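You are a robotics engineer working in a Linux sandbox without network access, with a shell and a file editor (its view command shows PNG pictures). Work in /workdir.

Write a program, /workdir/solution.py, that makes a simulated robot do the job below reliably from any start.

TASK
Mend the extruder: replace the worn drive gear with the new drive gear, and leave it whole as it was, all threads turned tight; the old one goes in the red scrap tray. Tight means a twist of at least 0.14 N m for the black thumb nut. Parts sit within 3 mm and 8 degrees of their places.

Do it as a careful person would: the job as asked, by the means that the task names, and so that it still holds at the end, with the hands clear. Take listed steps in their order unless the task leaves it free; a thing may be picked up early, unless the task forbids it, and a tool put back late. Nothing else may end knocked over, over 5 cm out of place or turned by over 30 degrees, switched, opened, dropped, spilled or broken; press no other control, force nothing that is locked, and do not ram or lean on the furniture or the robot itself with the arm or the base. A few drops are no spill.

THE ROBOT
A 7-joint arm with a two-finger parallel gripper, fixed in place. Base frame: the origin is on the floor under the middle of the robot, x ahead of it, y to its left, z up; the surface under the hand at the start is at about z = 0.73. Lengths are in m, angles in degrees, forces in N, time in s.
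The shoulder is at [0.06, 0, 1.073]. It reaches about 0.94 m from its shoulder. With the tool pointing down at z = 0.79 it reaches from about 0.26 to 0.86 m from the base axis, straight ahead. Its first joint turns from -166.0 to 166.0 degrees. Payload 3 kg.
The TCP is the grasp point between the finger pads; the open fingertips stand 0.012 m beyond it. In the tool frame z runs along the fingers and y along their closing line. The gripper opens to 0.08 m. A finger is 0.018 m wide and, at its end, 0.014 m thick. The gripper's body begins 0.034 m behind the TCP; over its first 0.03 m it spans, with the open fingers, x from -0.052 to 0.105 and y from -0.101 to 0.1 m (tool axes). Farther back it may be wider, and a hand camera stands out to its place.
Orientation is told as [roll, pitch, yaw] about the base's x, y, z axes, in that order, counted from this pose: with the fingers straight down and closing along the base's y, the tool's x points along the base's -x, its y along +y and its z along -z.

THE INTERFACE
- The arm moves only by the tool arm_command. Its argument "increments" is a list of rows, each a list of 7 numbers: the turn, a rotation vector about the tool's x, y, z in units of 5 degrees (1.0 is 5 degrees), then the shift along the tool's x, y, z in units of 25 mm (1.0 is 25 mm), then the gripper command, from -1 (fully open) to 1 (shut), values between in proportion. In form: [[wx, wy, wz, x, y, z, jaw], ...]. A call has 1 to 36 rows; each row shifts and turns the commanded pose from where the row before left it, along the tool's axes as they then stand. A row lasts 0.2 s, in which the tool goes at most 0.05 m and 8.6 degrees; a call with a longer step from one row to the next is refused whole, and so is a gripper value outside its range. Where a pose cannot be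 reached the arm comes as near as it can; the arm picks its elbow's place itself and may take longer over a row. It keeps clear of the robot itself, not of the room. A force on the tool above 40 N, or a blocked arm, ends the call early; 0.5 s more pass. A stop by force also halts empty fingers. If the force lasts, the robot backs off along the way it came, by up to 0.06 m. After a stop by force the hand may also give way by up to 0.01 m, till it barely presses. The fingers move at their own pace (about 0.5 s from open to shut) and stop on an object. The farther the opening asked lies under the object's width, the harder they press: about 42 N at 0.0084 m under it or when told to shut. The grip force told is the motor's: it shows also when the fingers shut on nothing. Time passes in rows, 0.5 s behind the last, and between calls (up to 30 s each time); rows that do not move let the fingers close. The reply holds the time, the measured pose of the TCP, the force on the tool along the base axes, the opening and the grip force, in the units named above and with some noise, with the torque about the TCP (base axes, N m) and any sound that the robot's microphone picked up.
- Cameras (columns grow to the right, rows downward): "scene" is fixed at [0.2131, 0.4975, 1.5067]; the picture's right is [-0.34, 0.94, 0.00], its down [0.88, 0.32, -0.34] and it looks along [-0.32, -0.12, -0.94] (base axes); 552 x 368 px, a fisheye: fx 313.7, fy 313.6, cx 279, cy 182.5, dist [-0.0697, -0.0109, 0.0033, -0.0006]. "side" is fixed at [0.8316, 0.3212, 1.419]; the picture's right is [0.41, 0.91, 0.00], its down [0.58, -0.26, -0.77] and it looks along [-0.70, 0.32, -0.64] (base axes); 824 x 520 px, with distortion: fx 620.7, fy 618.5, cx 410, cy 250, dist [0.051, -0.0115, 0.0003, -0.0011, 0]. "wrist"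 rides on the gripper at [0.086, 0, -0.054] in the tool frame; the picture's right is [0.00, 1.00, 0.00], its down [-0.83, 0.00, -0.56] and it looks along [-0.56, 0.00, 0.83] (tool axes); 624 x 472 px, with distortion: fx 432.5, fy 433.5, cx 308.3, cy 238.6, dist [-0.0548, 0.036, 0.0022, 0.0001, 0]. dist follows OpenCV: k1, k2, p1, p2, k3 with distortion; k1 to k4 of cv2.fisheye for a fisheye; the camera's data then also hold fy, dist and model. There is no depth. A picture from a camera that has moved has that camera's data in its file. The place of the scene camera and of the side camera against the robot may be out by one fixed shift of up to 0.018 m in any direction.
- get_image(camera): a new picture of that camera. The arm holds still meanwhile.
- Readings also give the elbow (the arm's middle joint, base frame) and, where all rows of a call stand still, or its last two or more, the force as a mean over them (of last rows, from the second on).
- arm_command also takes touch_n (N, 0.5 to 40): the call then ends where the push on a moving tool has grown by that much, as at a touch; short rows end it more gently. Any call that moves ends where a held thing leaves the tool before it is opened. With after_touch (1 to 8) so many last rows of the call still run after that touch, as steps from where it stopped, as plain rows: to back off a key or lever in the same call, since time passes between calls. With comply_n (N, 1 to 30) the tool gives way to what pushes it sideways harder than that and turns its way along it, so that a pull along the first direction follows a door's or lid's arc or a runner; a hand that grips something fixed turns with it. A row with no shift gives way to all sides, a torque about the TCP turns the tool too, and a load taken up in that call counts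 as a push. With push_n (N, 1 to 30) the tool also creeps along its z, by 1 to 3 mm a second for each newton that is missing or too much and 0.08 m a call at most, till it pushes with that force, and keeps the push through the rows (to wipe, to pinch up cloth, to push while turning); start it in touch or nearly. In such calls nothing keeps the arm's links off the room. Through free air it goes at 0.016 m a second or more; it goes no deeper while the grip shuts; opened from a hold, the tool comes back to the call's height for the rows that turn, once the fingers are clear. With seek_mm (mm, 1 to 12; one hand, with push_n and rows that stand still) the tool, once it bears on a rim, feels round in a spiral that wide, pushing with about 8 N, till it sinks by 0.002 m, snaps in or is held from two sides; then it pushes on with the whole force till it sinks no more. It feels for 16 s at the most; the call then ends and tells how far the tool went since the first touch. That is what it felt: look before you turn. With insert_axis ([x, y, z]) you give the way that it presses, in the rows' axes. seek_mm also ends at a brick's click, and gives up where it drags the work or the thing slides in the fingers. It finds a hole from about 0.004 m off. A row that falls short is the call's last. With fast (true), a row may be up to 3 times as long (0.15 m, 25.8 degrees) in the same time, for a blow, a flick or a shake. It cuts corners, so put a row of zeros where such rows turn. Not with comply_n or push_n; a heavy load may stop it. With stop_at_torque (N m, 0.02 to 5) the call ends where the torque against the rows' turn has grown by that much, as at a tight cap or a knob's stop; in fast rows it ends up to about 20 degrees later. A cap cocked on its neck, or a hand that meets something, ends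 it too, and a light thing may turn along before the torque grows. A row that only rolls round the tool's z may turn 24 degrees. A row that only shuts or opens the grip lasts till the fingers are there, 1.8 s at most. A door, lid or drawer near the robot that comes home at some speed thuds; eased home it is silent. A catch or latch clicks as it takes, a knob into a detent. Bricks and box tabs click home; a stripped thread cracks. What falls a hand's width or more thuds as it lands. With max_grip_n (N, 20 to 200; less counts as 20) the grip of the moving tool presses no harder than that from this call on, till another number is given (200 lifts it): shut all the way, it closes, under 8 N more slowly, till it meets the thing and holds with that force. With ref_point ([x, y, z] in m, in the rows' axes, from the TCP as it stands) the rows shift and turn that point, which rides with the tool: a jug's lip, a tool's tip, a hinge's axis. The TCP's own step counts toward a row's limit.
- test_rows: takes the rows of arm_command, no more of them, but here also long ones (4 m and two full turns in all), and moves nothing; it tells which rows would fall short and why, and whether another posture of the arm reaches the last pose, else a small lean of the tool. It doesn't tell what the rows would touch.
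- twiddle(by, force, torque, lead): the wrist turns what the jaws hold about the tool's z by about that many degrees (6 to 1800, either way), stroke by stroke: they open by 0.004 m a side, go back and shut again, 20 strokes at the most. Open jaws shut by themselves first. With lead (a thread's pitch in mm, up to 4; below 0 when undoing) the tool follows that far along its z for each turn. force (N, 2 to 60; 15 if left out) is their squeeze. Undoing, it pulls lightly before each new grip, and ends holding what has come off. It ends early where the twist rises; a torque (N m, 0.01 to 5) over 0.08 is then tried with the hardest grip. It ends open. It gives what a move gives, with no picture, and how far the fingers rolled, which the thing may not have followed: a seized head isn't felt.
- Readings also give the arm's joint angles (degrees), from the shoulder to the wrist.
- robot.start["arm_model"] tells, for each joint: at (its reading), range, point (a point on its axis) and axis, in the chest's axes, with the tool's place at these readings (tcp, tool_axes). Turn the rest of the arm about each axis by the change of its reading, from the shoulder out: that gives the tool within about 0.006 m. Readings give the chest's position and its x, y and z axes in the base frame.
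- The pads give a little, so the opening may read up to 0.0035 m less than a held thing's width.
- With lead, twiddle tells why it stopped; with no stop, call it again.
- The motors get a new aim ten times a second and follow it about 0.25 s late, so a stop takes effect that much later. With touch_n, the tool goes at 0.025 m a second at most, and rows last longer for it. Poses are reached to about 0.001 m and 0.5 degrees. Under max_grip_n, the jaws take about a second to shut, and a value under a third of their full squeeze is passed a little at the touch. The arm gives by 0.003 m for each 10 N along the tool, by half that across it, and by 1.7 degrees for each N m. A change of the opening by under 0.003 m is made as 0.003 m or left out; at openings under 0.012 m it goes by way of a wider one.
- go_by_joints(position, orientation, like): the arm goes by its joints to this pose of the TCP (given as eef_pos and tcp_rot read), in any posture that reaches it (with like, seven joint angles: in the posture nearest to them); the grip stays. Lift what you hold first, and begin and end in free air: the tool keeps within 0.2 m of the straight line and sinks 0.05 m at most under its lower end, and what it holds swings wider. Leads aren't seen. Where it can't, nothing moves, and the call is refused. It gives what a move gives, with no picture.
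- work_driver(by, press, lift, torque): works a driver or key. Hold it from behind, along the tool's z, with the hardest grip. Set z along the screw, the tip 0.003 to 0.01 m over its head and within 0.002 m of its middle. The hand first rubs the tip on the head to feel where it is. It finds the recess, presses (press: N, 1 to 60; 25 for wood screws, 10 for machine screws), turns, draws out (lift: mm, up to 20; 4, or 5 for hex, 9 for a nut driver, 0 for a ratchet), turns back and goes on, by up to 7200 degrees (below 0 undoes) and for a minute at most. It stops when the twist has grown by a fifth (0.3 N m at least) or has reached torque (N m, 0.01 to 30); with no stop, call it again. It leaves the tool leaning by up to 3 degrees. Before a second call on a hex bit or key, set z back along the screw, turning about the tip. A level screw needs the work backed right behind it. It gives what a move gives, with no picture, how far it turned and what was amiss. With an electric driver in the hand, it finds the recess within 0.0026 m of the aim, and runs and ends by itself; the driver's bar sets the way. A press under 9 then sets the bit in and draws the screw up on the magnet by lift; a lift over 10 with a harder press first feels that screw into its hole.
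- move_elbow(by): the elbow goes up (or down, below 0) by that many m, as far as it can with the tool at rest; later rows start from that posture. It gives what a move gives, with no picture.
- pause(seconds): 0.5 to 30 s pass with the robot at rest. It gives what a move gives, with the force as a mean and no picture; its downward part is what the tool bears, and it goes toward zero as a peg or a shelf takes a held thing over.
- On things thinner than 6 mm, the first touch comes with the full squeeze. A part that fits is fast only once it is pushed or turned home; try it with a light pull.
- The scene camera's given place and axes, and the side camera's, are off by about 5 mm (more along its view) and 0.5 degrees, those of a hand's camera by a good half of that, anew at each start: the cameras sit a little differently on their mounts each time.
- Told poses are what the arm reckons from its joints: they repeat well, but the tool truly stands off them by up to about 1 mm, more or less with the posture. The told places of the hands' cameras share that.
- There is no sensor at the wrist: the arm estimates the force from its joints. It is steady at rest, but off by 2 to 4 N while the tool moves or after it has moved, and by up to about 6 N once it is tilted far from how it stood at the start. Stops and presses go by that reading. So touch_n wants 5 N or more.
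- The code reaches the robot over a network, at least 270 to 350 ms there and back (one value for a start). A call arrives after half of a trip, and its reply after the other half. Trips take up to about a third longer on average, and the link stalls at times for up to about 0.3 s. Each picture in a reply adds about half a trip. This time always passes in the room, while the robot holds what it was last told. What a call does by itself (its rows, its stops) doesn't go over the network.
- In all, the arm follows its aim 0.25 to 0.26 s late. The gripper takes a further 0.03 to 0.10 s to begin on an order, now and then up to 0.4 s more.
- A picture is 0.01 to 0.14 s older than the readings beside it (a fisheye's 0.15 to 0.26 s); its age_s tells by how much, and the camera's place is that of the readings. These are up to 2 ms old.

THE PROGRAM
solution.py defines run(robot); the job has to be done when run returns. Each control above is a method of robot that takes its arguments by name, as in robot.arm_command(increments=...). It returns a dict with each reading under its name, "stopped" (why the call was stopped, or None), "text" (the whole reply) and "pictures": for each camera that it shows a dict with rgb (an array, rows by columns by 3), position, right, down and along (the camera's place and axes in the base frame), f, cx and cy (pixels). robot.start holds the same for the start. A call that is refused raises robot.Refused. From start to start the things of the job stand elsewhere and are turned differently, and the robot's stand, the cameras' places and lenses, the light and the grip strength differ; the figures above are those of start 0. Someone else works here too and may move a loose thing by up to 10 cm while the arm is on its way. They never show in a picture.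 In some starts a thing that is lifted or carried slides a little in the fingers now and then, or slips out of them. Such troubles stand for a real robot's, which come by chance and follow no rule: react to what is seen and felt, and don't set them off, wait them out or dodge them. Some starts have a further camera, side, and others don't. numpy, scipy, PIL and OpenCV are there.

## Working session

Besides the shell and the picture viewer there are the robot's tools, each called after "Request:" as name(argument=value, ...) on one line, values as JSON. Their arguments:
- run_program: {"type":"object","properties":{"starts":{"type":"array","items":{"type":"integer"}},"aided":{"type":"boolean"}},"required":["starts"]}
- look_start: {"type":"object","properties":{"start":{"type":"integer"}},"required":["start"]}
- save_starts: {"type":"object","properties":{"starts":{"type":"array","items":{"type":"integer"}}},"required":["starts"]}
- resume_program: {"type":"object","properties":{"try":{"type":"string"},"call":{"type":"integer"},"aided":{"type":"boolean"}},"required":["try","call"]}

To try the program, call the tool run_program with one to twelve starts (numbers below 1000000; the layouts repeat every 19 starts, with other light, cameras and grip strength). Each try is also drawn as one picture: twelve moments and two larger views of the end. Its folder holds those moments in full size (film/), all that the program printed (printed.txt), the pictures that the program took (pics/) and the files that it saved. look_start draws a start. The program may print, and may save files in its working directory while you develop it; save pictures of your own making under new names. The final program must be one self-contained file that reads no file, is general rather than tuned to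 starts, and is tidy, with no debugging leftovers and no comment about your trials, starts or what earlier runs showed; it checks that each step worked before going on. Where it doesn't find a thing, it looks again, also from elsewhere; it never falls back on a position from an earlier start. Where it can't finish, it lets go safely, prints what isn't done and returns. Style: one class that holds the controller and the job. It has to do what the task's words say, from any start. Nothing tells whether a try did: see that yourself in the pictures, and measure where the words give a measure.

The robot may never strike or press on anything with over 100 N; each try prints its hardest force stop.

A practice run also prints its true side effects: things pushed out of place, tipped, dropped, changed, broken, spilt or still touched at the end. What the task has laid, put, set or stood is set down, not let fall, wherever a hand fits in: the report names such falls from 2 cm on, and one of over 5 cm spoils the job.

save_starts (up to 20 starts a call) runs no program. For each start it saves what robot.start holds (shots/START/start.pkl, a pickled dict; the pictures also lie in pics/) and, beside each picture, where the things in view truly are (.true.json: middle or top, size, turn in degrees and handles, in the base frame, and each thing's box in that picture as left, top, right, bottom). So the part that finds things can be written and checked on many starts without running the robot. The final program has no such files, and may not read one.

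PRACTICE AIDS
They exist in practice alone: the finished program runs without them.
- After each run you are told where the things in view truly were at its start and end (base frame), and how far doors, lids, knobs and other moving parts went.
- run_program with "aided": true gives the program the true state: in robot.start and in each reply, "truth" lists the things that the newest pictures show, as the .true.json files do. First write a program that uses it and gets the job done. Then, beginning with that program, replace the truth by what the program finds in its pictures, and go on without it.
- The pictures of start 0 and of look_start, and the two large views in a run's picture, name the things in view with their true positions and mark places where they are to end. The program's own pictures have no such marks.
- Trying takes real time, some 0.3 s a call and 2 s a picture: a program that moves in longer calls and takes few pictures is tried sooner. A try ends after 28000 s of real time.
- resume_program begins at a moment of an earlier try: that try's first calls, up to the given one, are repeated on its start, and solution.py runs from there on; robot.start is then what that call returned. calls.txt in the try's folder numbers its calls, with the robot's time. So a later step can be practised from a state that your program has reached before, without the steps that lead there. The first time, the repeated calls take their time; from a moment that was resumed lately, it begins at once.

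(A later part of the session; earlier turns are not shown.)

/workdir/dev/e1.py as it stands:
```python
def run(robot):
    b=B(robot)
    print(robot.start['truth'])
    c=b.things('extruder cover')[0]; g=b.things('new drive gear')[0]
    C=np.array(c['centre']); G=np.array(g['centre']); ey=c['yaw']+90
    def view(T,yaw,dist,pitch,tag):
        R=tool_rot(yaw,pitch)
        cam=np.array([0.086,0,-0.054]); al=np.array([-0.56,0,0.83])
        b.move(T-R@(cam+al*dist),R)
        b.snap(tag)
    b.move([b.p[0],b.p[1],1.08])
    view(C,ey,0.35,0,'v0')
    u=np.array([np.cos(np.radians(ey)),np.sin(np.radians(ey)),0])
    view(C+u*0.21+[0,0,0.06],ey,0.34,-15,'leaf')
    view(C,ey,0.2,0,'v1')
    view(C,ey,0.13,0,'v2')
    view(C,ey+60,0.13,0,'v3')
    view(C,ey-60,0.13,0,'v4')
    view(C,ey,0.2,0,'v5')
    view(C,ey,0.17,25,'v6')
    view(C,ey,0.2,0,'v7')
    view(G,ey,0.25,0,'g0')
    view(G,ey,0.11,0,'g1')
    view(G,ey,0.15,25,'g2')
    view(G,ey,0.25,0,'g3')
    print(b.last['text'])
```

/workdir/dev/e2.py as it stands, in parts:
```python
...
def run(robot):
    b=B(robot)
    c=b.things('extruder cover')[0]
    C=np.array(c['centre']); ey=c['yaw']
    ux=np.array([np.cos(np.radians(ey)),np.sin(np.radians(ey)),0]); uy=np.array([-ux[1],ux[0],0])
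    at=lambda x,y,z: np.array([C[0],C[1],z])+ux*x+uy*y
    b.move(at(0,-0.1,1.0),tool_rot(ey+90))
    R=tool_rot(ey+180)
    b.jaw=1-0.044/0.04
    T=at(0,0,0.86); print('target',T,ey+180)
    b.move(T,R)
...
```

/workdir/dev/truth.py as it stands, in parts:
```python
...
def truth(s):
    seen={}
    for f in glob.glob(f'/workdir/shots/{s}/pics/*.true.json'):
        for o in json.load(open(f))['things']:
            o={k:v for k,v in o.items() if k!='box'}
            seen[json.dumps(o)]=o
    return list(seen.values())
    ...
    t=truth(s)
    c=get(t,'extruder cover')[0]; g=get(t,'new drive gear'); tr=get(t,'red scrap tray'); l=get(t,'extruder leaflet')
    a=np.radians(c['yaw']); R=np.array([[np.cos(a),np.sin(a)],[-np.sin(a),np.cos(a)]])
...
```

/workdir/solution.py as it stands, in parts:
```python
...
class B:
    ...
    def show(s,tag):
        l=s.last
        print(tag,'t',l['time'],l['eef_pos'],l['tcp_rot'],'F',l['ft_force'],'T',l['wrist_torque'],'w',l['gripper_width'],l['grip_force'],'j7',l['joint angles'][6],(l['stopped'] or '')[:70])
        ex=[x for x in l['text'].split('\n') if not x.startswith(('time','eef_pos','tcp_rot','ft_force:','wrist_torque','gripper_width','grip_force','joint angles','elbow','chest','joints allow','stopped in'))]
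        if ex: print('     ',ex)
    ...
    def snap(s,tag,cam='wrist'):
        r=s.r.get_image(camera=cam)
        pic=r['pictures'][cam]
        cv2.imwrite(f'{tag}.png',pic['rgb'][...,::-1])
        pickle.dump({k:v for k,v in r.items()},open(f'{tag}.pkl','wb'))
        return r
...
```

View /workdir/dev/a.png

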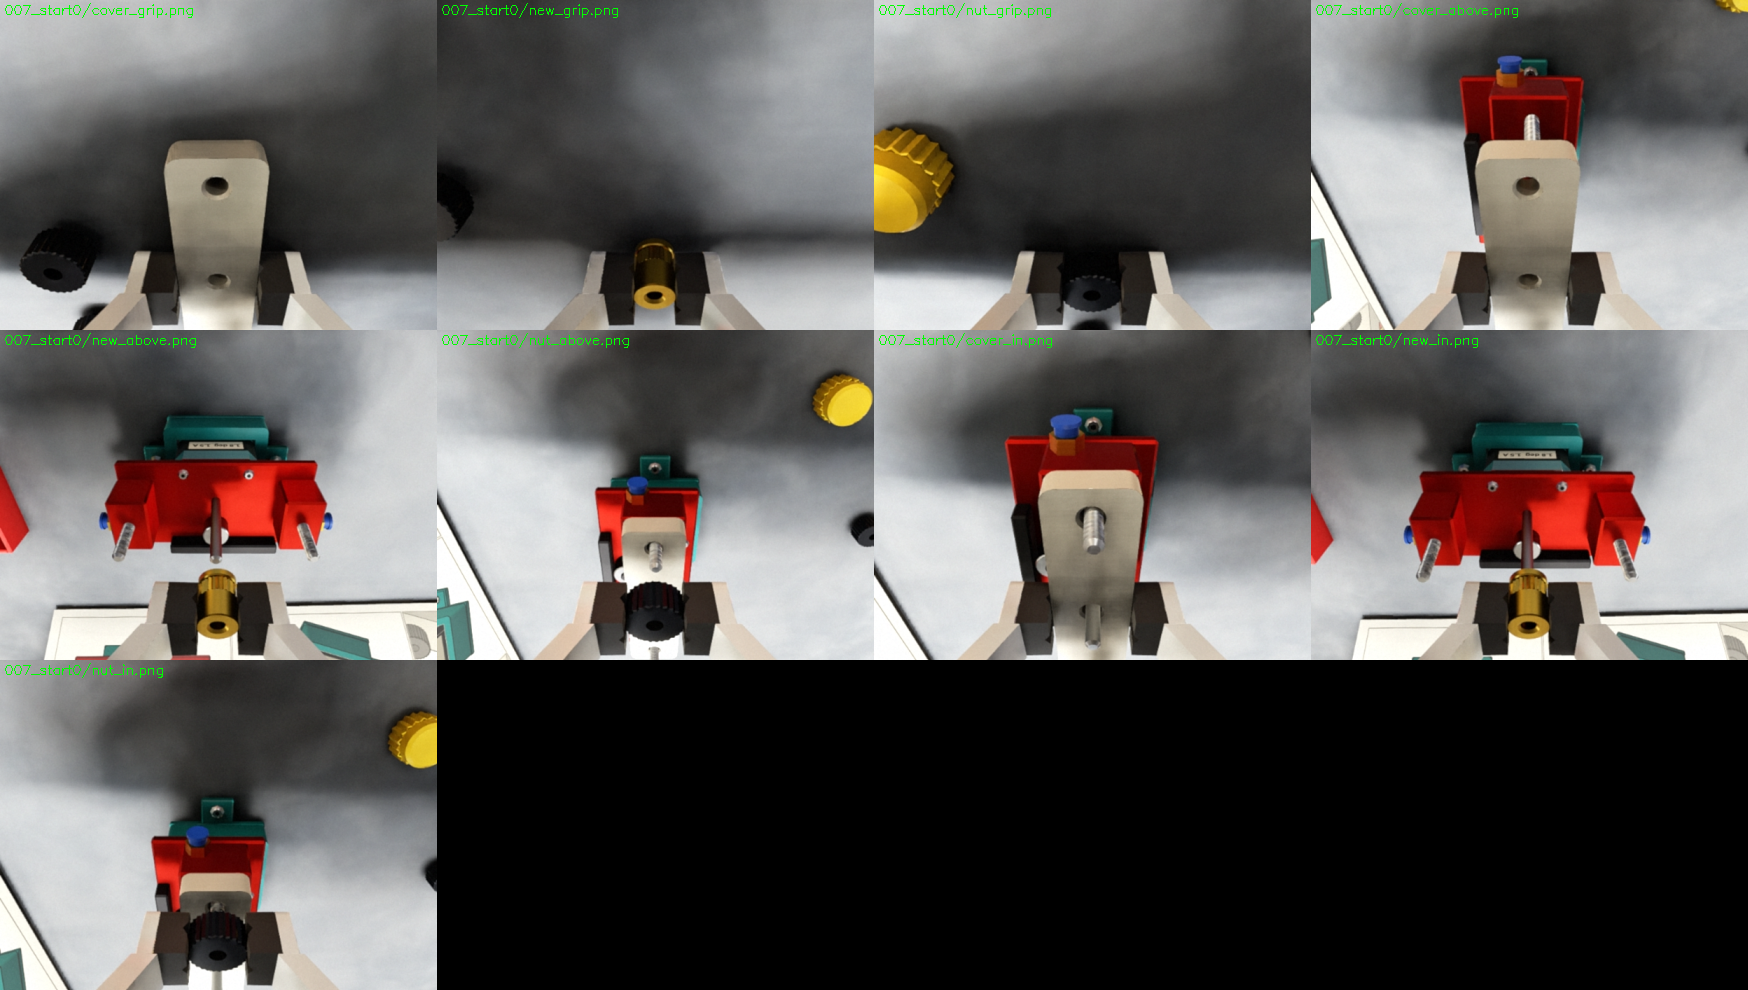

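```bash
cd /workdir && cut -c1-250 runs/008_start0/printed.txt | head -50; ls runs/006_start0/pics | wc -l; ls runs/006_start0/pics | grep -c true
```

```text
grip t 823.5 [0.3217, 0.6821, 0.8184] [-0.2, -0.4, 146.2] F [0.6, -1.6, 0.3] T [0.33, 0.09, 0.02] w 0.0191 42.1 j7 -62.6 
      ['mean force: [0.95, -1.14, 0.14]']
undo slowly
turn -0.5 {} yaw 146.7 Tz -0.17 F [1.0, 0.4, 0.4] 42.1 None [] [([0.322, 0.682, 0.813], -86.0)]
turn -0.5 {} yaw 147.3 Tz -0.1 F [0.6, 0.4, 0.1] 42.4 None [] [([0.322, 0.682, 0.813], -86.0)]
turn -0.5 {} yaw 147.5 Tz 0.13 F [0.6, -2.2, 1.1] 41.9 None [] [([0.322, 0.682, 0.813], -86.0)]
turn -0.5 {} yaw 147.9 Tz -0.16 F [1.5, 0.7, -0.3] 42.0 None [] [([0.322, 0.682, 0.813], -86.0)]
turn -0.5 {} yaw 148.5 Tz -0.03 F [1.8, -2.3, 1.6] 42.1 None [] [([0.322, 0.682, 0.813], -86.0)]
turn -0.5 {} yaw 149.1 Tz -0.08 F [1.3, -0.2, 0.3] 41.7 None [] [([0.322, 0.682, 0.813], -86.0)]
turn -0.5 {} yaw 149.6 Tz 0.01 F [0.9, -1.9, 0.6] 42.0 None [] [([0.322, 0.682, 0.813], -86.0)]
turn -0.5 {} yaw 150.1 Tz -0.13 F [1.5, -0.1, 0.5] 41.9 None [] [([0.322, 0.682, 0.813], -86.0)]
turn -0.5 {} yaw 150.6 Tz 0.01 F [0.4, -2.4, 1.1] 42.1 None [] [([0.322, 0.682, 0.813], -86.0)]
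turn -0.5 {} yaw 151.2 Tz 0.03 F [0.2, -2.3, 1.0] 42.3 None [] [([0.322, 0.682, 0.813], -86.0)]
turn -3 {} yaw 154.1 Tz 0.0 F [-1.8, -2.5, 0.2] 41.7 None [] [([0.322, 0.682, 0.813], -84.0)]
turn -3 {} yaw 157.0 Tz -0.12 F [0.4, -1.5, 1.1] 41.7 None [] [([0.322, 0.682, 0.813], -82.0)]
turn -3 {} yaw 160.1 Tz -0.02 F [0.1, -2.2, 0.0] 42.2 None [] [([0.322, 0.682, 0.813], -79.0)]
turn -3 {} yaw 163.0 Tz -0.14 F [0.2, 0.4, -0.6] 41.3 None [] [([0.322, 0.682, 0.813], -76.0)]
turn -3 {} yaw 166.1 Tz 0.07 F [0.6, -3.1, 0.2] 42.0 None [] [([0.322, 0.682, 0.813], -73.0)]
tighten slowly
turn 3 {} yaw 163.5 Tz 0.29 F [1.0, -3.4, 0.8] 42.4 None [] [([0.322, 0.682, 0.813], -76.0)]
turn 3 {} yaw 160.6 Tz 0.24 F [-0.2, -4.0, 1.2] 41.9 None [] [([0.322, 0.682, 0.813], -78.0)]
turn 3 {} yaw 157.3 Tz 0.18 F [0.4, -3.1, 0.5] 42.1 None [] [([0.322, 0.682, 0.813], -81.0)]
turn 1 {} yaw 156.4 Tz 0.14 F [1.0, -3.2, 1.6] 42.0 None [] [([0.322, 0.682, 0.813], -82.0)]
turn 1 {} yaw 155.5 Tz 0.08 F [1.0, -1.4, 0.9] 42.2 None [] [([0.322, 0.682, 0.813], -82.0)]
turn 1 {} yaw 154.5 Tz 0.12 F [1.6, 0.3, -1.1] 42.1 None [] [([0.322, 0.682, 0.813], -82.0)]
turn 1 {} yaw 153.6 Tz 0.16 F [-0.4, -1.1, -1.1] 41.4 None [] [([0.322, 0.682, 0.813], -83.0)]
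turn 1 {} yaw 152.7 Tz 0.12 F [0.5, -0.1, -1.2] 41.8 None [] [([0.322, 0.682, 0.813], -84.0)]
turn 1 {} yaw 151.8 Tz 0.15 F [-0.8, -1.7, 0.1] 41.6 None [] [([0.322, 0.682, 0.813], -84.0)]
turn 1 {} yaw 150.6 Tz 0.17 F [-0.4, 0.0, -0.7] 41.6 None [] [([0.322, 0.682, 0.813], -85.0)]
turn 1 {} yaw 149.7 Tz 0.15 F [-1.8, -2.3, -0.9] 42.3 None [] [([0.322, 0.682, 0.813], -86.0)]
turn 1 {} yaw 148.8 Tz 0.16 F [-2.0, -0.8, -1.1] 41.5 None [] [([0.322, 0.682, 0.813], -86.0)]
turn 1 {} yaw 147.5 Tz 0.16 F [-0.9, -2.0, -0.7] 42.3 None [] [([0.322, 0.682, 0.813], -87.0)]
turn 1 {} yaw 146.6 Tz 0.26 F [0.0, -2.6, 0.0] 42.6 None [] [([0.322, 0.682, 0.813], -88.0)]
turn 1 {} yaw 145.7 Tz 0.33 F [-0.5, -2.7, -0.4] 42.2 None [] [([0.322, 0.682, 0.813], -88.0)]
turn 1 {} yaw 144.8 Tz 0.27 F [0.8, -2.9, 0.0] 42.1 None [] [([0.322, 0.682, 0.813], -89.0)]
turn 1 {} yaw 143.4 Tz 0.14 F [0.9, -1.8, -0.4] 41.8 None [] [([0.322, 0.682, 0.813], -90.0)]
turn 1 {} yaw 142.6 Tz 0.24 F [0.4, -2.5, -0.5] 41.8 None [] [([0.322, 0.682, 0.813], -90.0)]
turn 1 {} yaw 141.8 Tz 0.2 F [0.4, -1.7, -1.3] 42.2 None [] [([0.322, 0.682, 0.813], -90.0)]
turn 1 {} yaw 140.7 Tz 0.16 F [0.7, -2.1, -0.9] 42.3 None [] [([0.322, 0.682, 0.813], -91.0)]
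turn 1 {} yaw 139.8 Tz 0.19 F [-1.4, -0.2, -1.1] 42.4 None [] [([0.322, 0.682, 0.813], -92.0)]
turn 1 {} yaw 138.8 Tz 0.22 F [-1.0, 1.3, -0.6] 41.8 None [] [([0.322, 0.682, 0.813], -92.0)]
turn 1 {} yaw 137.5 Tz 0.19 F [0.3, -2.9, 1.7] 41.8 None [] [([0.322, 0.682, 0.813], -93.0)]
turn 1 {} yaw 136.6 Tz 0.22 F [-0.9, -4.0, -0.1] 42.0 None [] [([0.322, 0.682, 0.813], -93.0)]
turn 1 {} yaw 135.7 Tz 0.13 F [-0.3, -3.8, -0.1] 41.8 None [] [([0.322, 0.682, 0.813], -93.0)]
turn 5 {} yaw 130.4 Tz 0.13 F [1.4, -7.9, 1.5] 41.9 None [] [([0.322, 0.682, 0.813], -93.0)]
turn 5 {} yaw 125.4 Tz -0.1 F [1.9, -0.8, -1.5] 41.9 None [] [([0.322, 0.682, 0.813], -93.0)]
turn 5 {} yaw 120.5 Tz -0.05 F [2.6, -0.2, 0.8] 41.5 None [] [([0.322, 0.682, 0.813], -93.0)]
turn 5 {} yaw 115.6 Tz 0.03 F [-0.9, -3.3, -0.1] 42.2 None [] [([0.322, 0.682, 0.813], -94.0)]
turn 5 {} yaw 110.5 Tz 0.01 F [-0.1, -4.0, -1.0] 41.6 None [] [([0.322, 0.682, 0.813], -94.0)]
turn 5 {} yaw 105.5 Tz 0.1 F [1.4, -4.4, -0.2] 41.6 None [] [([0.322, 0.682, 0.813], -94.0)]
80
0
```

```bash
mkdir -p /workdir/dev && cd /workdir && cat > dev/aid1.py <<'E'
import pickle
import numpy as np
from scipy.spatial.transform import Rotation as Rot

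DOWN = np.diag([-1., 1., -1.])
SHOULDER = np.array([0.06, 0.0])
UP = np.array([0., 0., 1.])
TABLE = 0.73
def tool_rot(yaw, pitch=0.):
    return Rot.from_euler('yz', [pitch, yaw], degrees=True).as_matrix() @ DOWN
def wrap(a): return (a + 180.) % 360. - 180.
def azimuth(p): return np.degrees(np.arctan2(p[1] - SHOULDER[1], p[0] - SHOULDER[0]))
def rz(a): return Rot.from_euler('z', a, degrees=True).as_matrix()

# width, height, TCP above bottom, opening
KIND = dict(knob=(0.024, 0.017, 0.014, 0.044), nut=(0.020, 0.014, 0.014, 0.036), cover=(0.026, 0.009, 0.0133, 0.042),
            worn=(0.014, 0.019, 0.0175, 0.024), new=(0.014, 0.019, 0.0175, 0.028))
NAME = dict(knob='feed knob', nut='black thumb nut', cover='extruder cover', worn='worn drive gear', new='new drive gear', tray='red scrap tray')
def hand_boxes(w):
    h = w / 2
    return np.array([[-.0105, .0105, -h - .016, h + .016, -.008, .012], [-.0105, .0105, -h - .027, h + .027, -.034, -.008],
                     [-.024, .024, -.103, .103, -.045, -.034], [-.032, .032, -.103, .103, -.25, -.045],
                     [-.053, -.02, -.035, .035, -.25, -.044], [.02, .062, -.016, .016, -.25, -.076],
                     [.062, .077, -.016, .016, -.25, -.069], [.077, .113, -.016, .016, -.25, -.048]])
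def column(x0, x1, y0, y1, top, d=0.004):
    g = np.stack(np.meshgrid(np.linspace(x0, x1, int((x1 - x0) / d) + 2), np.linspace(y0, y1, int((y1 - y0) / d) + 2), [top, top / 2]), -1)
    return g.reshape(-1, 3)

class Lost(Exception): pass

class Job:
    def __init__(s, robot):
        s.robot = robot; s.last = robot.start; s.jaw = -1.; s.aim = (s.p, s.R); s.truth = {}; s.shots = []; s.held = None
        s.note()
    @property
    def p(s): return np.array(s.last['eef_pos'], float)
    @property
    def R(s): return Rot.from_euler('xyz', s.last['tcp_rot'], degrees=True).as_matrix() @ DOWN
    @property
    def yaw(s):
        y = s.R[:, 1]; rough = azimuth(s.p) - s.last['joint angles'][6]
        return rough + wrap(np.degrees(np.arctan2(-y[0], y[1])) - rough)
    @property
    def pitch(s): return np.degrees(np.arcsin(s.R[2, 0]))
    def log(s, *a):
        l = s.last
        print('%6.1f' % l['time'], *a, '|', l['eef_pos'], l['tcp_rot'], 'F', l['ft_force'], 'w', l['gripper_width'], l['grip_force'], 'j7', l['joint angles'][6], (l['stopped'] or '')[:90])
    def note(s):
        heard = [x for x in s.last['text'].split('\n') if 'heard' in x or 'reach' in x]
        if heard: print('      ', s.last['time'], heard)
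        for o in s.last.get('truth', []):
            c = np.array(o.get('centre', o.get('top'))); kind = [k for k, n in NAME.items() if n == o['name']]
            if not kind: continue
            kind = kind[0]
            if kind == 'nut':
                both = [q for q in s.last['truth'] if q['name'] == o['name']]
                if 'nut1' not in s.truth:
                    if len(both) < 2: continue
                    s.truth['nut0'], s.truth['nut1'] = [dict(q, c=np.array(q['centre'])) for q in both]
                d = lambda q, k: np.linalg.norm(np.array(q['centre']) - s.truth[k]['c'])
                if len(both) == 2:
                    other = both[0] if both[1] is o else both[1]
                    kind = 'nut0' if d(o, 'nut0') + d(other, 'nut1') <= d(o, 'nut1') + d(other, 'nut0') else 'nut1'
                else:
                    kind = min(('nut0', 'nut1'), key=lambda k: d(o, k))
                    if s.held in ('nut0', 'nut1') and np.linalg.norm(c - s.p) < 0.02: kind = s.held
            old = s.truth.get(kind)
            if old is not None and kind != s.held and np.linalg.norm(old['c'] - c) > 0.004:
                print('   !! MOVED', s.last['time'], kind, old['c'], '->', c, o.get('yaw'), o.get('tilt'), 'hand', s.p)
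            s.truth[kind] = dict(o, c=c)
    def inhand(s, tag):
        o = s.truth[s.held]
        print('       inhand', tag, s.held, np.round(s.R.T @ (o['c'] - s.p) * 1000, 1), 'tilt', o.get('tilt'), 'w', s.last['gripper_width'])
    def send(s, rows, **k):
        rows = [[float(x) for x in r] for r in rows]
        while rows:
            s.last = s.robot.arm_command(increments=rows[:36], **k); rows = rows[36:]; s.note()
            if s.last['stopped']: break
        if s.last['stopped'] and 'touch_n' not in k: s.log('STOP')
        return bool(s.last['stopped'])
    def move(s, p, yaw=None, pitch=0., step=0.04, **k):
        p = np.array(p, float); y0, t0 = s.yaw, s.pitch; yaw = y0 if yaw is None else yaw
        p0, R0 = s.aim
        n = max(1, int(np.ceil(max(np.linalg.norm(p - p0) / step, np.hypot(yaw - y0, pitch - t0) / 7.5))))
        rows = []; Ri = R0
        for i in range(1, n + 1):
            Rn = tool_rot(y0 + (yaw - y0) * i / n, t0 + (pitch - t0) * i / n)
            rows.append([*Rot.from_matrix(Ri.T @ Rn).as_rotvec(degrees=True) / 5, *Ri.T @ (p - p0) / n / 0.025, s.jaw]); Ri = Rn
        stopped = s.send(rows, **k)
        if stopped or np.linalg.norm(s.p - p) > 0.004: s.aim = (s.p, s.R)
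        else: s.aim = ((p + s.p) / 2, Ri @ Rot.from_rotvec(Rot.from_matrix(Ri.T @ s.R).as_rotvec() / 2).as_matrix())
        return stopped
    def settle(s, p, yaw, pitch=0., **k):
        for _ in range(3):
            s.move(p, yaw, pitch, **k)
            if np.linalg.norm(s.p - p) < 0.0005: break
    def spin(s, yaw):
        d = s.yaw - yaw
        if abs(d) > 30 and abs(s.pitch) < 2:
            n = int(np.ceil(abs(d) / 23))
            s.send([[0, 0, d / n / 5, 0, 0, 0, s.jaw]] * n)
            s.aim = (s.aim[0], s.aim[1] @ rz(d))
    def jaws(s, w):
        s.jaw = float(np.clip(1 - w / 0.04, -1, 1)); s.send([[0, 0, 0, 0, 0, 0, s.jaw]])
    def look(s, tag):
        r = s.robot.get_image(camera='wrist')
        s.last = dict(s.last, **{k: v for k, v in r.items() if k not in ('stopped',)}); s.note()
        pic = r['pictures']['wrist']
        pickle.dump(dict(tag=tag, pic=pic, p=s.p, R=s.R, width=s.last['gripper_width'], truth=r.get('truth'), held=s.held), open('v%03d_%s.pkl' % (len(s.shots), tag), 'wb'))
        s.shots.append(tag)
    def at(s, x, y, z): return s.origin + rz(s.heading) @ np.array([x, y, z])
    def near(s, yaw, p):
        mid = azimuth(p) + 45
        return mid + wrap(yaw - mid)
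    def obstacles(s, skip=None, tray=True):
        top = 0.095 if s.on['knob'] or s.on['nut0'] or s.on['nut1'] else 0.087
        e = [column(-.048, .048, -.027, .028, .047), column(-.028, .028, .009, .027, .061), column(.03, .058, -.013, .014, .067), column(-.058, -.03, -.013, .014, .067)]
        if s.on['cover']: e.append(column(-.048, .048, -.013, .013, .076))
        for x, k in ((-.039, 'nut0'), (0, 'knob'), (.039, 'nut1')):
            r = 0.012 if s.on[k] else 0.003
            e.append(column(x - r, x + r, -r, r, top))
        e += [np.array([[x, 0.10 + z * 0.7, z] for x in np.arange(-.3, .3, .01) for z in np.arange(0, .27, .01)])]
        out = [np.vstack(e) @ rz(s.heading).T + s.origin]
        for k, o in s.truth.items():
            if k == skip or k == s.held or s.on.get(k): continue
            if k == 'tray':
                q = np.vstack([column(-.05, .05, .036, .04, .024), column(-.05, .05, -.04, -.036, .024), column(.046, .05, -.04, .04, .024), column(-.05, -.046, -.04, .04, .024)])
            else:
                a, b, h = o['size']; q = column(-a / 2, a / 2, -b / 2, b / 2, h)
            out.append(q @ rz(o['yaw']).T + [o['c'][0], o['c'][1], TABLE])
        return np.vstack(out)
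    def clearance(s, pts, p, R, w):
        q = (pts[np.linalg.norm(pts[:, :2] - p[:2], axis=1) < 0.2] - p) @ R
        if not len(q): return 1.
        b = hand_boxes(w)
        d = np.maximum(b[None, :, 0::2] - q[:, None], q[:, None] - b[None, :, 1::2])
        return (np.linalg.norm(np.maximum(d, 0), axis=2) + np.minimum(d.max(2), 0)).min()
    def plan(s, pts, p, w, yaws, like):
        best = None
        for y in yaws:
            y = s.near(y, p)
            if abs(y - azimuth(p) - 45) > 145: continue
            c = s.clearance(pts, p, tool_rot(y), w)
            v = min(c, 0.015) - abs(y - like) * 1e-5
            if best is None or v > best[0]: best = (v, c, y)
        return best[1], best[2]
    def travel(s, p, yaw):
        if s.p[2] < p[2] - 0.002: s.move([s.p[0], s.p[1], p[2]], step=0.025)
        s.spin(yaw)
        s.move(p, yaw)
        s.check()
    def check(s):
        if s.held and s.last['gripper_width'] < 0.008:
            s.log('DROPPED', s.held); k = s.held; s.held = None; s.on[k] = False
            s.jaws(0.06); s.move(s.at(0, -0.1, 0.25), s.near(s.heading + 90, s.origin)); s.look('dropped_' + k); print(s.truth[k])
            raise Lost(k)
    def kind(s, k): return KIND['nut' if 'nut' in k else k]
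    def park(s, k):
        w, h, g, op = s.kind(k); pts = s.obstacles()
        low = pts[pts[:, 2] < TABLE + 0.05]
        for d, x, y in sorted((np.hypot(x, y), x, y) for x in np.arange(-.2, .21, .02) for y in np.arange(-.2, -.07, .02)):
            p = s.at(x, y, g)
            if np.hypot(*(low[:, :2] - p[:2]).T).min() < (0.075 if k == 'cover' else 0.05): continue
            c, yaw = s.plan(pts, p, op, s.heading + np.arange(0, 360, 15), s.heading + (180 if k == 'cover' else 90))
            if c > 0.012: break
        s.log('park', k, round(x, 2), round(y, 2), round(c, 3), yaw - s.heading)
        s.put(p, yaw, op)
    def put(s, p, yaw, op):
        k = s.held
        s.travel([p[0], p[1], TABLE + 0.125], yaw); s.look('carry_' + k); s.inhand('over')
        s.move(p + UP * 0.012, yaw, step=0.025); s.check(); s.inhand('low')
        s.move(p - UP * 0.004, yaw, step=0.002, touch_n=6); s.check()
        s.log('put', k, 'dz', round(s.p[2] - p[2], 4))
        s.jaws(op); s.held = None
        s.move([p[0], p[1], TABLE + 0.125], yaw, step=0.025); s.look('left_' + k)
        print('       ', s.truth[k])
    def grasp(s, k, p, yaw, op):
        s.settle(p + UP * 0.024, yaw, step=0.025)
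        if s.move(p, yaw, step=0.005, touch_n=8): s.log('BLOCKED')
        s.jaws(0); s.held = k; s.log('grasp', k); s.inhand('grasp')
    def take(s, k, x, z, turn):
        w, h, g, op = s.kind(k); p = s.at(x, 0, z + g); yaw = s.near(s.heading + turn, p)
        s.jaws(op); s.travel(s.at(x, 0, 0.135), yaw); s.look('before_' + k)
        s.grasp(k, p, yaw, op)
        s.move(s.at(x, 0, 0.087 + g + 0.004), yaw, step=0.003 if k == 'knob' else 0.006)
        s.log('lifted', k); s.on[k] = False; s.check(); s.look('held_' + k); s.inhand('lift')
    def fetch(s, k, like):
        w, h, g, op = s.kind(k)
        for _ in range(4):
            o = s.truth[k]; p = np.array([*o['c'][:2], TABLE + g])
            yaws = o['yaw'] + np.array([0, 180]) if k == 'cover' else s.heading + np.arange(0, 360, 10)
            c, yaw = s.plan(s.obstacles(k), p, op, yaws, s.near(s.heading + like, p))
            s.log('fetch', k, round(c, 4), yaw - s.heading, o)
            s.jaws(op); s.travel([p[0], p[1], TABLE + 0.125], yaw); s.look('find_' + k)
            if np.linalg.norm(s.truth[k]['c'] - o['c']) > 0.002: continue
            if 8 < o['tilt'] < 172 or o['c'][2] > TABLE + 0.016: raise RuntimeError('lying')
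            s.move(p + UP * 0.05, yaw, step=0.025); s.look('near_' + k)
            if np.linalg.norm(s.truth[k]['c'] - o['c']) > 0.002: continue
            s.grasp(k, p, yaw, op)
            if s.last['gripper_width'] > 0.008: break
            s.held = None
        s.move(p + UP * 0.03, yaw, step=0.01); s.check(); s.inhand('lift')
        s.move([p[0], p[1], TABLE + 0.125], yaw, step=0.025); s.check(); s.inhand('up')
    def insert(s, k, x, z, yaw, push):
        w, h, g, op = s.kind(k)
        s.travel(s.at(x, 0, 0.125), yaw); s.look('above_' + k); s.inhand('above')
        off = s.truth[k]['c'] - s.p
        seat = s.at(x, 0, z + h / 2) - off
        s.settle(s.at(x, 0, 0.087 + 0.004 + h / 2) - off, yaw, step=0.01); s.check(); s.inhand('close')
        s.move(seat - UP * 0.002, yaw, step=0.002, touch_n=6); s.log('touch', k, round(s.p[2] - seat[2], 4))
        if s.p[2] > seat[2] + 0.0015 or push > 10:
            s.send([[0, 0, 0, 0, 0, 0, 1]] * 3, push_n=push, seek_mm=4); s.aim = (s.p, s.R)
            s.log('seek', k, round(s.p[2] - seat[2], 4)); print(s.last['text'].split('\n')[-1])
        s.inhand('in'); print('       ', s.truth[k])
    def stroke(s, turn, rise):
        roll = [[0, 0, np.sign(turn) * 24 / 5, 0, 0, 0, 1]] * 10
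        return roll
    def unscrew(s, k, x):
        w, h, g, op = s.kind(k); p = s.at(x, 0, 0.076 + g); y0 = azimuth(p) - 70
        s.jaws(0.031); s.travel(s.at(x, 0, 0.135), y0); s.look('before_' + k)
        s.grasp(k, p, y0, op); op = 1 - 0.031 / 0.04
        for i in range(14):
            s.send([[0, 0, 0, 0, 0, 0, 1]] + [[0, 0, -4.8, 0, 0, 0, 1]] * 10); s.aim = (s.aim[0], s.aim[1] @ rz(-240))
            p[2] += 0.0008 * 240 / 360
            s.log('undo', i, s.truth[k]['c'], s.truth[k]['yaw'])
            if i >= 7:
                z0 = s.p[2]; s.send([[0, 0, 0, 0, 0, -0.04, 1]] * 4)
                s.log('pull', round(s.p[2] - z0, 4))
                if s.p[2] - z0 > 0.0028: s.aim = (s.p, s.R); break
                s.send([[0, 0, 0, 0, 0, 0.08, 1]] * 2)
            s.send([[0, 0, 0, 0, 0, 0, op]] + [[0, 0, 4.8, 0, 0, 0, op]] * 10); s.aim = (s.aim[0], s.aim[1] @ rz(240))
            s.jaw = op; s.move(p, y0); s.jaw = 1
        s.move(s.at(x, 0, 0.087 + g + 0.004), step=0.004)
        s.log('lifted', k); s.on[k] = False; s.check(); s.look('held_' + k); s.inhand('lift')
    def screw(s, k, x):
        w, h, g, op = s.kind(k); p = s.at(x, 0, 0.081 + g); y0 = azimuth(p) + 170; op = 1 - 0.031 / 0.04
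        s.insert(k, x, 0.081, y0, 6)
        for i in range(11):
            s.send([[0, 0, 0, 0, 0, 0, 1]] + [[0, 0, 4.8, 0, 0, 0, 1]] * 10); s.aim = (s.aim[0], s.aim[1] @ rz(240))
            p[2] = max(p[2] - 0.0008 * 240 / 360, TABLE + 0.0762 + g)
            s.log('screw', i, s.truth[k]['c'], s.truth[k]['yaw'], s.last['wrist_torque'])
            if i == 0:
                z0 = s.p[2]; s.send([[0, 0, 0, 0, 0, -0.04, 1]] * 4)
                s.log('pull', round(s.p[2] - z0, 4))
                s.send([[0, 0, 0, 0, 0, 0.08, 1]] * 2)
            if i == 10: break
            s.send([[0, 0, 0, 0, 0, 0, op]] + [[0, 0, -4.8, 0, 0, 0, op]] * 10); s.aim = (s.aim[0], s.aim[1] @ rz(-240))
            s.jaw = op; s.move(p, y0); s.jaw = 1
        s.leave(k, 0.031)
    def leave(s, k, op):
        s.jaws(op); s.held = None; s.on[k] = True
        s.move([s.p[0], s.p[1], TABLE + 0.135], step=0.01); s.look('after_' + k); print('       ', s.truth[k])
    def run(s):
        s.on = dict(knob=True, nut0=True, nut1=True, cover=True, worn=True, new=False)
        a0 = azimuth(s.p)
        for da in (0, -32, 32, -64, 64):
            a = np.radians(a0 + da)
            s.move([0.06 + 0.45 * np.cos(a), 0.45 * np.sin(a), 1.10], a0 + da); s.look('scan')
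            if 'knob' in s.truth and abs(wrap(azimuth(s.truth['knob']['c']) - a0 - da)) < 24: break
        c = s.truth['cover']; s.heading = c['yaw']
        s.origin = np.array([*np.mean([s.truth[k]['c'][:2] for k in ('cover', 'knob', 'nut0', 'nut1')], 0), TABLE])
        if (s.truth['nut0']['c'] - s.origin) @ rz(s.heading)[:, 0] > 0: s.truth['nut0'], s.truth['nut1'] = s.truth['nut1'], s.truth['nut0']
        y = lambda t: s.near(s.heading + t, s.origin)
        s.move(s.at(0, -0.17, 0.32), y(90)); s.look('over')
        s.move(s.at(0, -0.03, 0.22), y(90)); s.look('over')
        for t, z in ((90, 0.14), (20, 0.15), (170, 0.15), (250, 0.16)):
            s.spin(y(t)); s.move(s.at(0, 0, z), y(t)); s.look('cal')
        s.spin(y(180)); s.jaws(0); s.move(s.at(0, 0, 0.115), y(180)); s.move(s.at(0, 0, 0.10), y(180), step=0.002, touch_n=6); s.log('knob top')
        s.move(s.at(0, 0, 0.125), y(180))
        def strip(k, f):
            try: f(); s.park(k)
            except Lost: pass
        strip('knob', lambda: s.take('knob', 0, 0.078, 180))
        strip('nut0', lambda: s.unscrew('nut0', -0.039))
        strip('nut1', lambda: s.unscrew('nut1', 0.039))
        strip('cover', lambda: s.take('cover', 0, 0.067, 180))
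        for i in range(3):
            try:
                if i == 0: s.take('worn', 0, 0.047, 90)
                else: s.fetch('worn', 90)
                for _ in range(3):
                    t = s.truth['tray']; pts = s.obstacles(); best = None
                    for dx, dy in ((0, 0), (.015, 0), (-.015, 0), (0, .01), (0, -.01)):
                        p = np.array([*t['c'][:2], TABLE + 0.004 + 0.0175]) + rz(t['yaw']) @ [dx, dy, 0]
                        cl, yaw = s.plan(pts, p, 0.024, s.heading + np.arange(0, 360, 10), y(90))
                        if best is None or min(cl, 0.008) > min(best[0], 0.008): best = (cl, yaw, p)
                    s.log('tray', best)
                    s.travel([best[2][0], best[2][1], TABLE + 0.14], best[1]); s.look('tray')
                    if np.linalg.norm(s.truth['tray']['c'] - t['c']) < 0.003: break
                s.put(best[2], best[1], 0.024); break
            except Lost: pass
        def build(k, like, f):
            for _ in range(3):
                try: s.fetch(k, like); f(); return
                except Lost: pass
        build('new', 90, lambda: (s.insert('new', 0, 0.047, y(90), 6), s.leave('new', 0.024)))
        build('cover', 180, lambda: (s.insert('cover', 0, 0.067, y(180), 6), s.leave('cover', 0.042)))
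        build('nut0', 90, lambda: s.screw('nut0', -0.039))
        build('nut1', 90, lambda: s.screw('nut1', 0.039))
        build('knob', 90, lambda: (s.insert('knob', 0, 0.078, y(180), 28), s.leave('knob', 0.044)))
        s.move(s.at(0, -0.05, 0.22), y(90)); s.look('end')

def run(robot):
    try: Job(robot).run()
    except Exception:
        import traceback; print(traceback.format_exc())
E
cp dev/aid1.py solution.py; python -c "import solution"
```

```text
(no output)
```

Request:
run_program(starts=[1,4], aided=true)

```text
start 1: the program ran to its end; ended at 638 s after 357 calls; force stops 0; side effects: ext worn was dropped, not set down; picture: runs/013_start1/film.png
truly, at the start (base frame, m): new drive gear middle [0.232, 0.69, 0.739], turned 121.0 degrees; extruder cover middle [0.319, 0.723, 0.801], turned -9.0 degrees; black thumb nut middle [0.281, 0.729, 0.813], turned -9.0 degrees; black thumb nut middle [0.358, 0.717, 0.813], turned -9.0 degrees; feed knob middle [0.319, 0.723, 0.817], turned -9.0 degrees; worn drive gear middle [0.319, 0.723, 0.786], turned -9.0 degrees; red scrap tray top [0.424, 0.743, 0.734], turned -133.0 degrees
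truly, at the end (base frame, m): new drive gear middle [0.319, 0.723, 0.786], turned -39.0 degrees; extruder cover middle [0.319, 0.724, 0.801], turned -9.0 degrees; black thumb nut middle [0.281, 0.729, 0.813], turned -29.0 degrees; black thumb nut middle [0.358, 0.717, 0.813], turned -47.0 degrees; feed knob middle [0.319, 0.723, 0.817], turned -30.0 degrees; worn drive gear middle [0.4, 0.732, 0.743], turned -33.0 degrees; red scrap tray top [0.424, 0.743, 0.734], turned -133.0 degrees; red scrap tray middle [0.424, 0.743, 0.742], turned -133.0 degrees; extruder leaflet middle [0.325, 0.937, 0.863], turned -9.0 degrees; blue fuse middle [-0.048, 0.734, 0.749], turned -9.0 degrees; grey relay middle [-0.066, 0.785, 0.753], turned -9.0 degrees; fuse holder middle [-0.065, 0.789, 0.738], turned -9.0 degrees
742] -> [0.424 0.743 0.734] -133.0 None hand [0.3195 0.7231 0.8236]
   !! MOVED 625.7 tray [0.424 0.743 0.734] -> [0.424 0.743 0.742] -133.0 0 hand [0.3195 0.7231 0.8236]
 625.7 touch knob 0.002 | [0.3195, 0.7231, 0.8236] [-0.4, 0.0, 170.9] F [-3.2, -1.4, 4.4] w 0.0224 54.3 j7 -95.9 
       630.6 ['heard: snap']
   !! MOVED 630.6 tray [0.424 0.743 0.742] -> [0.424 0.743 0.734] -133.0 None hand [0.3191 0.723  0.8221]
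   !! MOVED 630.6 tray [0.424 0.743 0.734] -> [0.424 0.743 0.742] -133.0 0 hand [0.3191 0.723  0.8221]
 630.6 STOP | [0.3191, 0.723, 0.8221] [-0.4, 0.1, 170.9] F [-5.2, -1.3, -2.5] w 0.0224 54.2 j7 -95.7 stopped in row 3: it sank and bears again, or is held from two sides; the commanded pose i
 630.6 seek knob 0.0005 | [0.3191, 0.723, 0.8221] [-0.4, 0.1, 170.9] F [-5.2, -1.3, -2.5] w 0.0224 54.2 j7 -95.7 stopped in row 3: it sank and bears again, or is held from two sides; the commanded pose i
stopped in row 3: it sank and bears again, or is held from two sides; the commanded pose is now the measured one
       inhand in knob [-0.1  0.1  5.1] tilt 0 w 0.0224
        {'name': 'feed knob', 'centre': [0.319, 0.723, 0.817], 'size': [0.024, 0.024, 0.017], 'yaw': -30.0, 'tilt': 0, 'foot_top_z': [0.808, 0.825], 'c': array([0.319, 0.723, 0.817])}
   !! MOVED 631.9 tray [0.424 0.743 0.742] -> [0.424 0.743 0.734] -133.0 None hand [0.3194 0.7237 0.8228]
   !! MOVED 631.9 tray [0.424 0.743 0.734] -> [0.424 0.743 0.742] -133.0 0 hand [0.3194 0.7237 0.8228]
   !! MOVED 633.7 tray [0.424 0.743 0.742] -> [0.424 0.743 0.734] -133.0 None hand [0.3199 0.7239 0.8658]
   !! MOVED 633.7 tray [0.424 0.743 0.734] -> [0.424 0.743 0.742] -133.0 0 hand [0.3199 0.7239 0.8658]
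   !! MOVED 633.7 tray [0.424 0.743 0.742] -> [0.424 0.743 0.734] -133.0 None hand [0.3199 0.7239 0.8658]
   !! MOVED 633.7 tray [0.424 0.743 0.734] -> [0.424 0.743 0.742] -133.0 0 hand [0.3199 0.7239 0.8658]
        {'name': 'feed knob', 'centre': [0.319, 0.723, 0.817], 'size': [0.024, 0.024, 0.017], 'yaw': -30.0, 'tilt': 0, 'foot_top_z': [0.808, 0.825], 'c': array([0.319, 0.723, 0.817])}
   !! MOVED 637.4 tray [0.424 0.743 0.742] -> [0.424 0.743 0.734] -133.0 None hand [0.3112 0.6738 0.9515]
   !! MOVED 637.4 tray [0.424 0.743 0.734] -> [0.424 0.743 0.742] -133.0 0 hand [0.3112 0.6738 0.9515]
   !! MOVED 637.4 tray [0.424 0.743 0.742] -> [0.424 0.743 0.734] -133.0 None hand [0.3112 0.6738 0.9515]
   !! MOVED 637.4 tray [0.424 0.743 0.734] -> [0.424 0.743 0.742] -133.0 0 hand [0.3112 0.6738 0.9515]

start 4: the program ran to its end; ended at 648 s after 358 calls; force stops 1, the hardest at 40 N; side effects: none; picture: runs/013_start4/film.png
truly, at the start (base frame, m): new drive gear middle [0.59, -0.374, 0.739], turned -28.0 degrees; extruder cover middle [0.533, -0.396, 0.801], turned -99.0 degrees; black thumb nut middle [0.539, -0.357, 0.813], turned -99.0 degrees; black thumb nut middle [0.527, -0.434, 0.813], turned -99.0 degrees; feed knob middle [0.533, -0.396, 0.817], turned -99.0 degrees; worn drive gear middle [0.533, -0.396, 0.786], turned -99.0 degrees; red scrap tray top [0.432, -0.403, 0.734], turned -110.0 degrees; blue fuse middle [0.546, -0.029, 0.749], turned -99.0 degrees; red fuse middle [0.554, 0.023, 0.749], turned -99.0 degrees; grey relay middle [0.598, -0.011, 0.753], turned -99.0 degrees; fuse holder middle [0.601, -0.012, 0.738], turned -99.0 degrees; green terminal plug middle [0.651, -0.02, 0.748], turned -99.0 degrees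; red scrap tray middle [0.432, -0.403, 0.742], turned -110.0 degrees
truly, at the end (base frame, m): new drive gear middle [0.533, -0.395, 0.786], turned -29.0 degrees; extruder cover middle [0.534, -0.395, 0.801], turned -99.0 degrees; black thumb nut middle [0.539, -0.357, 0.813], turned -113.0 degrees; black thumb nut middle [0.527, -0.434, 0.813], turned -143.0 degrees; feed knob middle [0.533, -0.396, 0.817], turned -99.0 degrees; worn drive gear middle [0.433, -0.403, 0.743], turned -79.0 degrees; red scrap tray top [0.432, -0.403, 0.734], turned -110.0 degrees; red scrap tray middle [0.432, -0.403, 0.742], turned -110.0 degrees; extruder leaflet middle [0.773, -0.358, 0.863], turned -100.0 degrees; blue fuse middle [0.546, -0.029, 0.749], turned -99.0 degrees; grey relay middle [0.598, -0.011, 0.753], turned -99.0 degrees; fuse holder middle [0.601, -0.012, 0.738], turned -99.0 degrees
, -0.3958, 0.8237] [0.0, 0.0, 81.0] F [0.6, -0.5, 1.7] w 0.023 42.1 j7 -131.1 stopped in row 8: the force on the tool changed by as much as was asked; the commanded pos
       640.5 ['heard: snap']
   !! MOVED 640.5 tray [ 0.432 -0.403  0.742] -> [ 0.432 -0.403  0.734] -110.0 None hand [ 0.5331 -0.3961  0.8223]
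   !! MOVED 640.5 tray [ 0.432 -0.403  0.734] -> [ 0.432 -0.403  0.742] -110.0 0 hand [ 0.5331 -0.3961  0.8223]
 640.5 STOP | [0.5331, -0.3961, 0.8223] [-0.3, -0.2, 81.0] F [2.3, 0.7, -1.0] w 0.023 42.2 j7 -131.1 stopped in row 3: it sank and bears again, or is held from two sides; the commanded pose i
 640.5 seek knob -0.0001 | [0.5331, -0.3961, 0.8223] [-0.3, -0.2, 81.0] F [2.3, 0.7, -1.0] w 0.023 42.2 j7 -131.1 stopped in row 3: it sank and bears again, or is held from two sides; the commanded pose i
stopped in row 3: it sank and bears again, or is held from two sides; the commanded pose is now the measured one
       inhand in knob [-0.1  0.1  5.3] tilt 0 w 0.023
        {'name': 'feed knob', 'centre': [0.533, -0.396, 0.817], 'size': [0.024, 0.024, 0.017], 'yaw': -99.0, 'tilt': 0, 'foot_top_z': [0.808, 0.825], 'c': array([ 0.533, -0.396,  0.817])}
   !! MOVED 641.7 tray [ 0.432 -0.403  0.742] -> [ 0.432 -0.403  0.734] -110.0 None hand [ 0.5334 -0.3969  0.8229]
   !! MOVED 641.7 tray [ 0.432 -0.403  0.734] -> [ 0.432 -0.403  0.742] -110.0 0 hand [ 0.5334 -0.3969  0.8229]
   !! MOVED 643.6 tray [ 0.432 -0.403  0.742] -> [ 0.432 -0.403  0.734] -110.0 None hand [ 0.5332 -0.3965  0.8649]
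   !! MOVED 643.6 tray [ 0.432 -0.403  0.734] -> [ 0.432 -0.403  0.742] -110.0 0 hand [ 0.5332 -0.3965  0.8649]
   !! MOVED 643.6 tray [ 0.432 -0.403  0.742] -> [ 0.432 -0.403  0.734] -110.0 None hand [ 0.5332 -0.3965  0.8649]
   !! MOVED 643.6 tray [ 0.432 -0.403  0.734] -> [ 0.432 -0.403  0.742] -110.0 0 hand [ 0.5332 -0.3965  0.8649]
        {'name': 'feed knob', 'centre': [0.533, -0.396, 0.817], 'size': [0.024, 0.024, 0.017], 'yaw': -99.0, 'tilt': 0, 'foot_top_z': [0.808, 0.825], 'c': array([ 0.533, -0.396,  0.817])}
   !! MOVED 647.5 tray [ 0.432 -0.403  0.742] -> [ 0.432 -0.403  0.734] -110.0 None hand [ 0.4839 -0.3886  0.9502]
   !! MOVED 647.5 tray [ 0.432 -0.403  0.734] -> [ 0.432 -0.403  0.742] -110.0 0 hand [ 0.4839 -0.3886  0.9502]
   !! MOVED 647.5 tray [ 0.432 -0.403  0.742] -> [ 0.432 -0.403  0.734] -110.0 None hand [ 0.4839 -0.3886  0.9502]
   !! MOVED 647.5 tray [ 0.432 -0.403  0.734] -> [ 0.432 -0.403  0.742] -110.0 0 hand [ 0.4839 -0.3886  0.9502]
```

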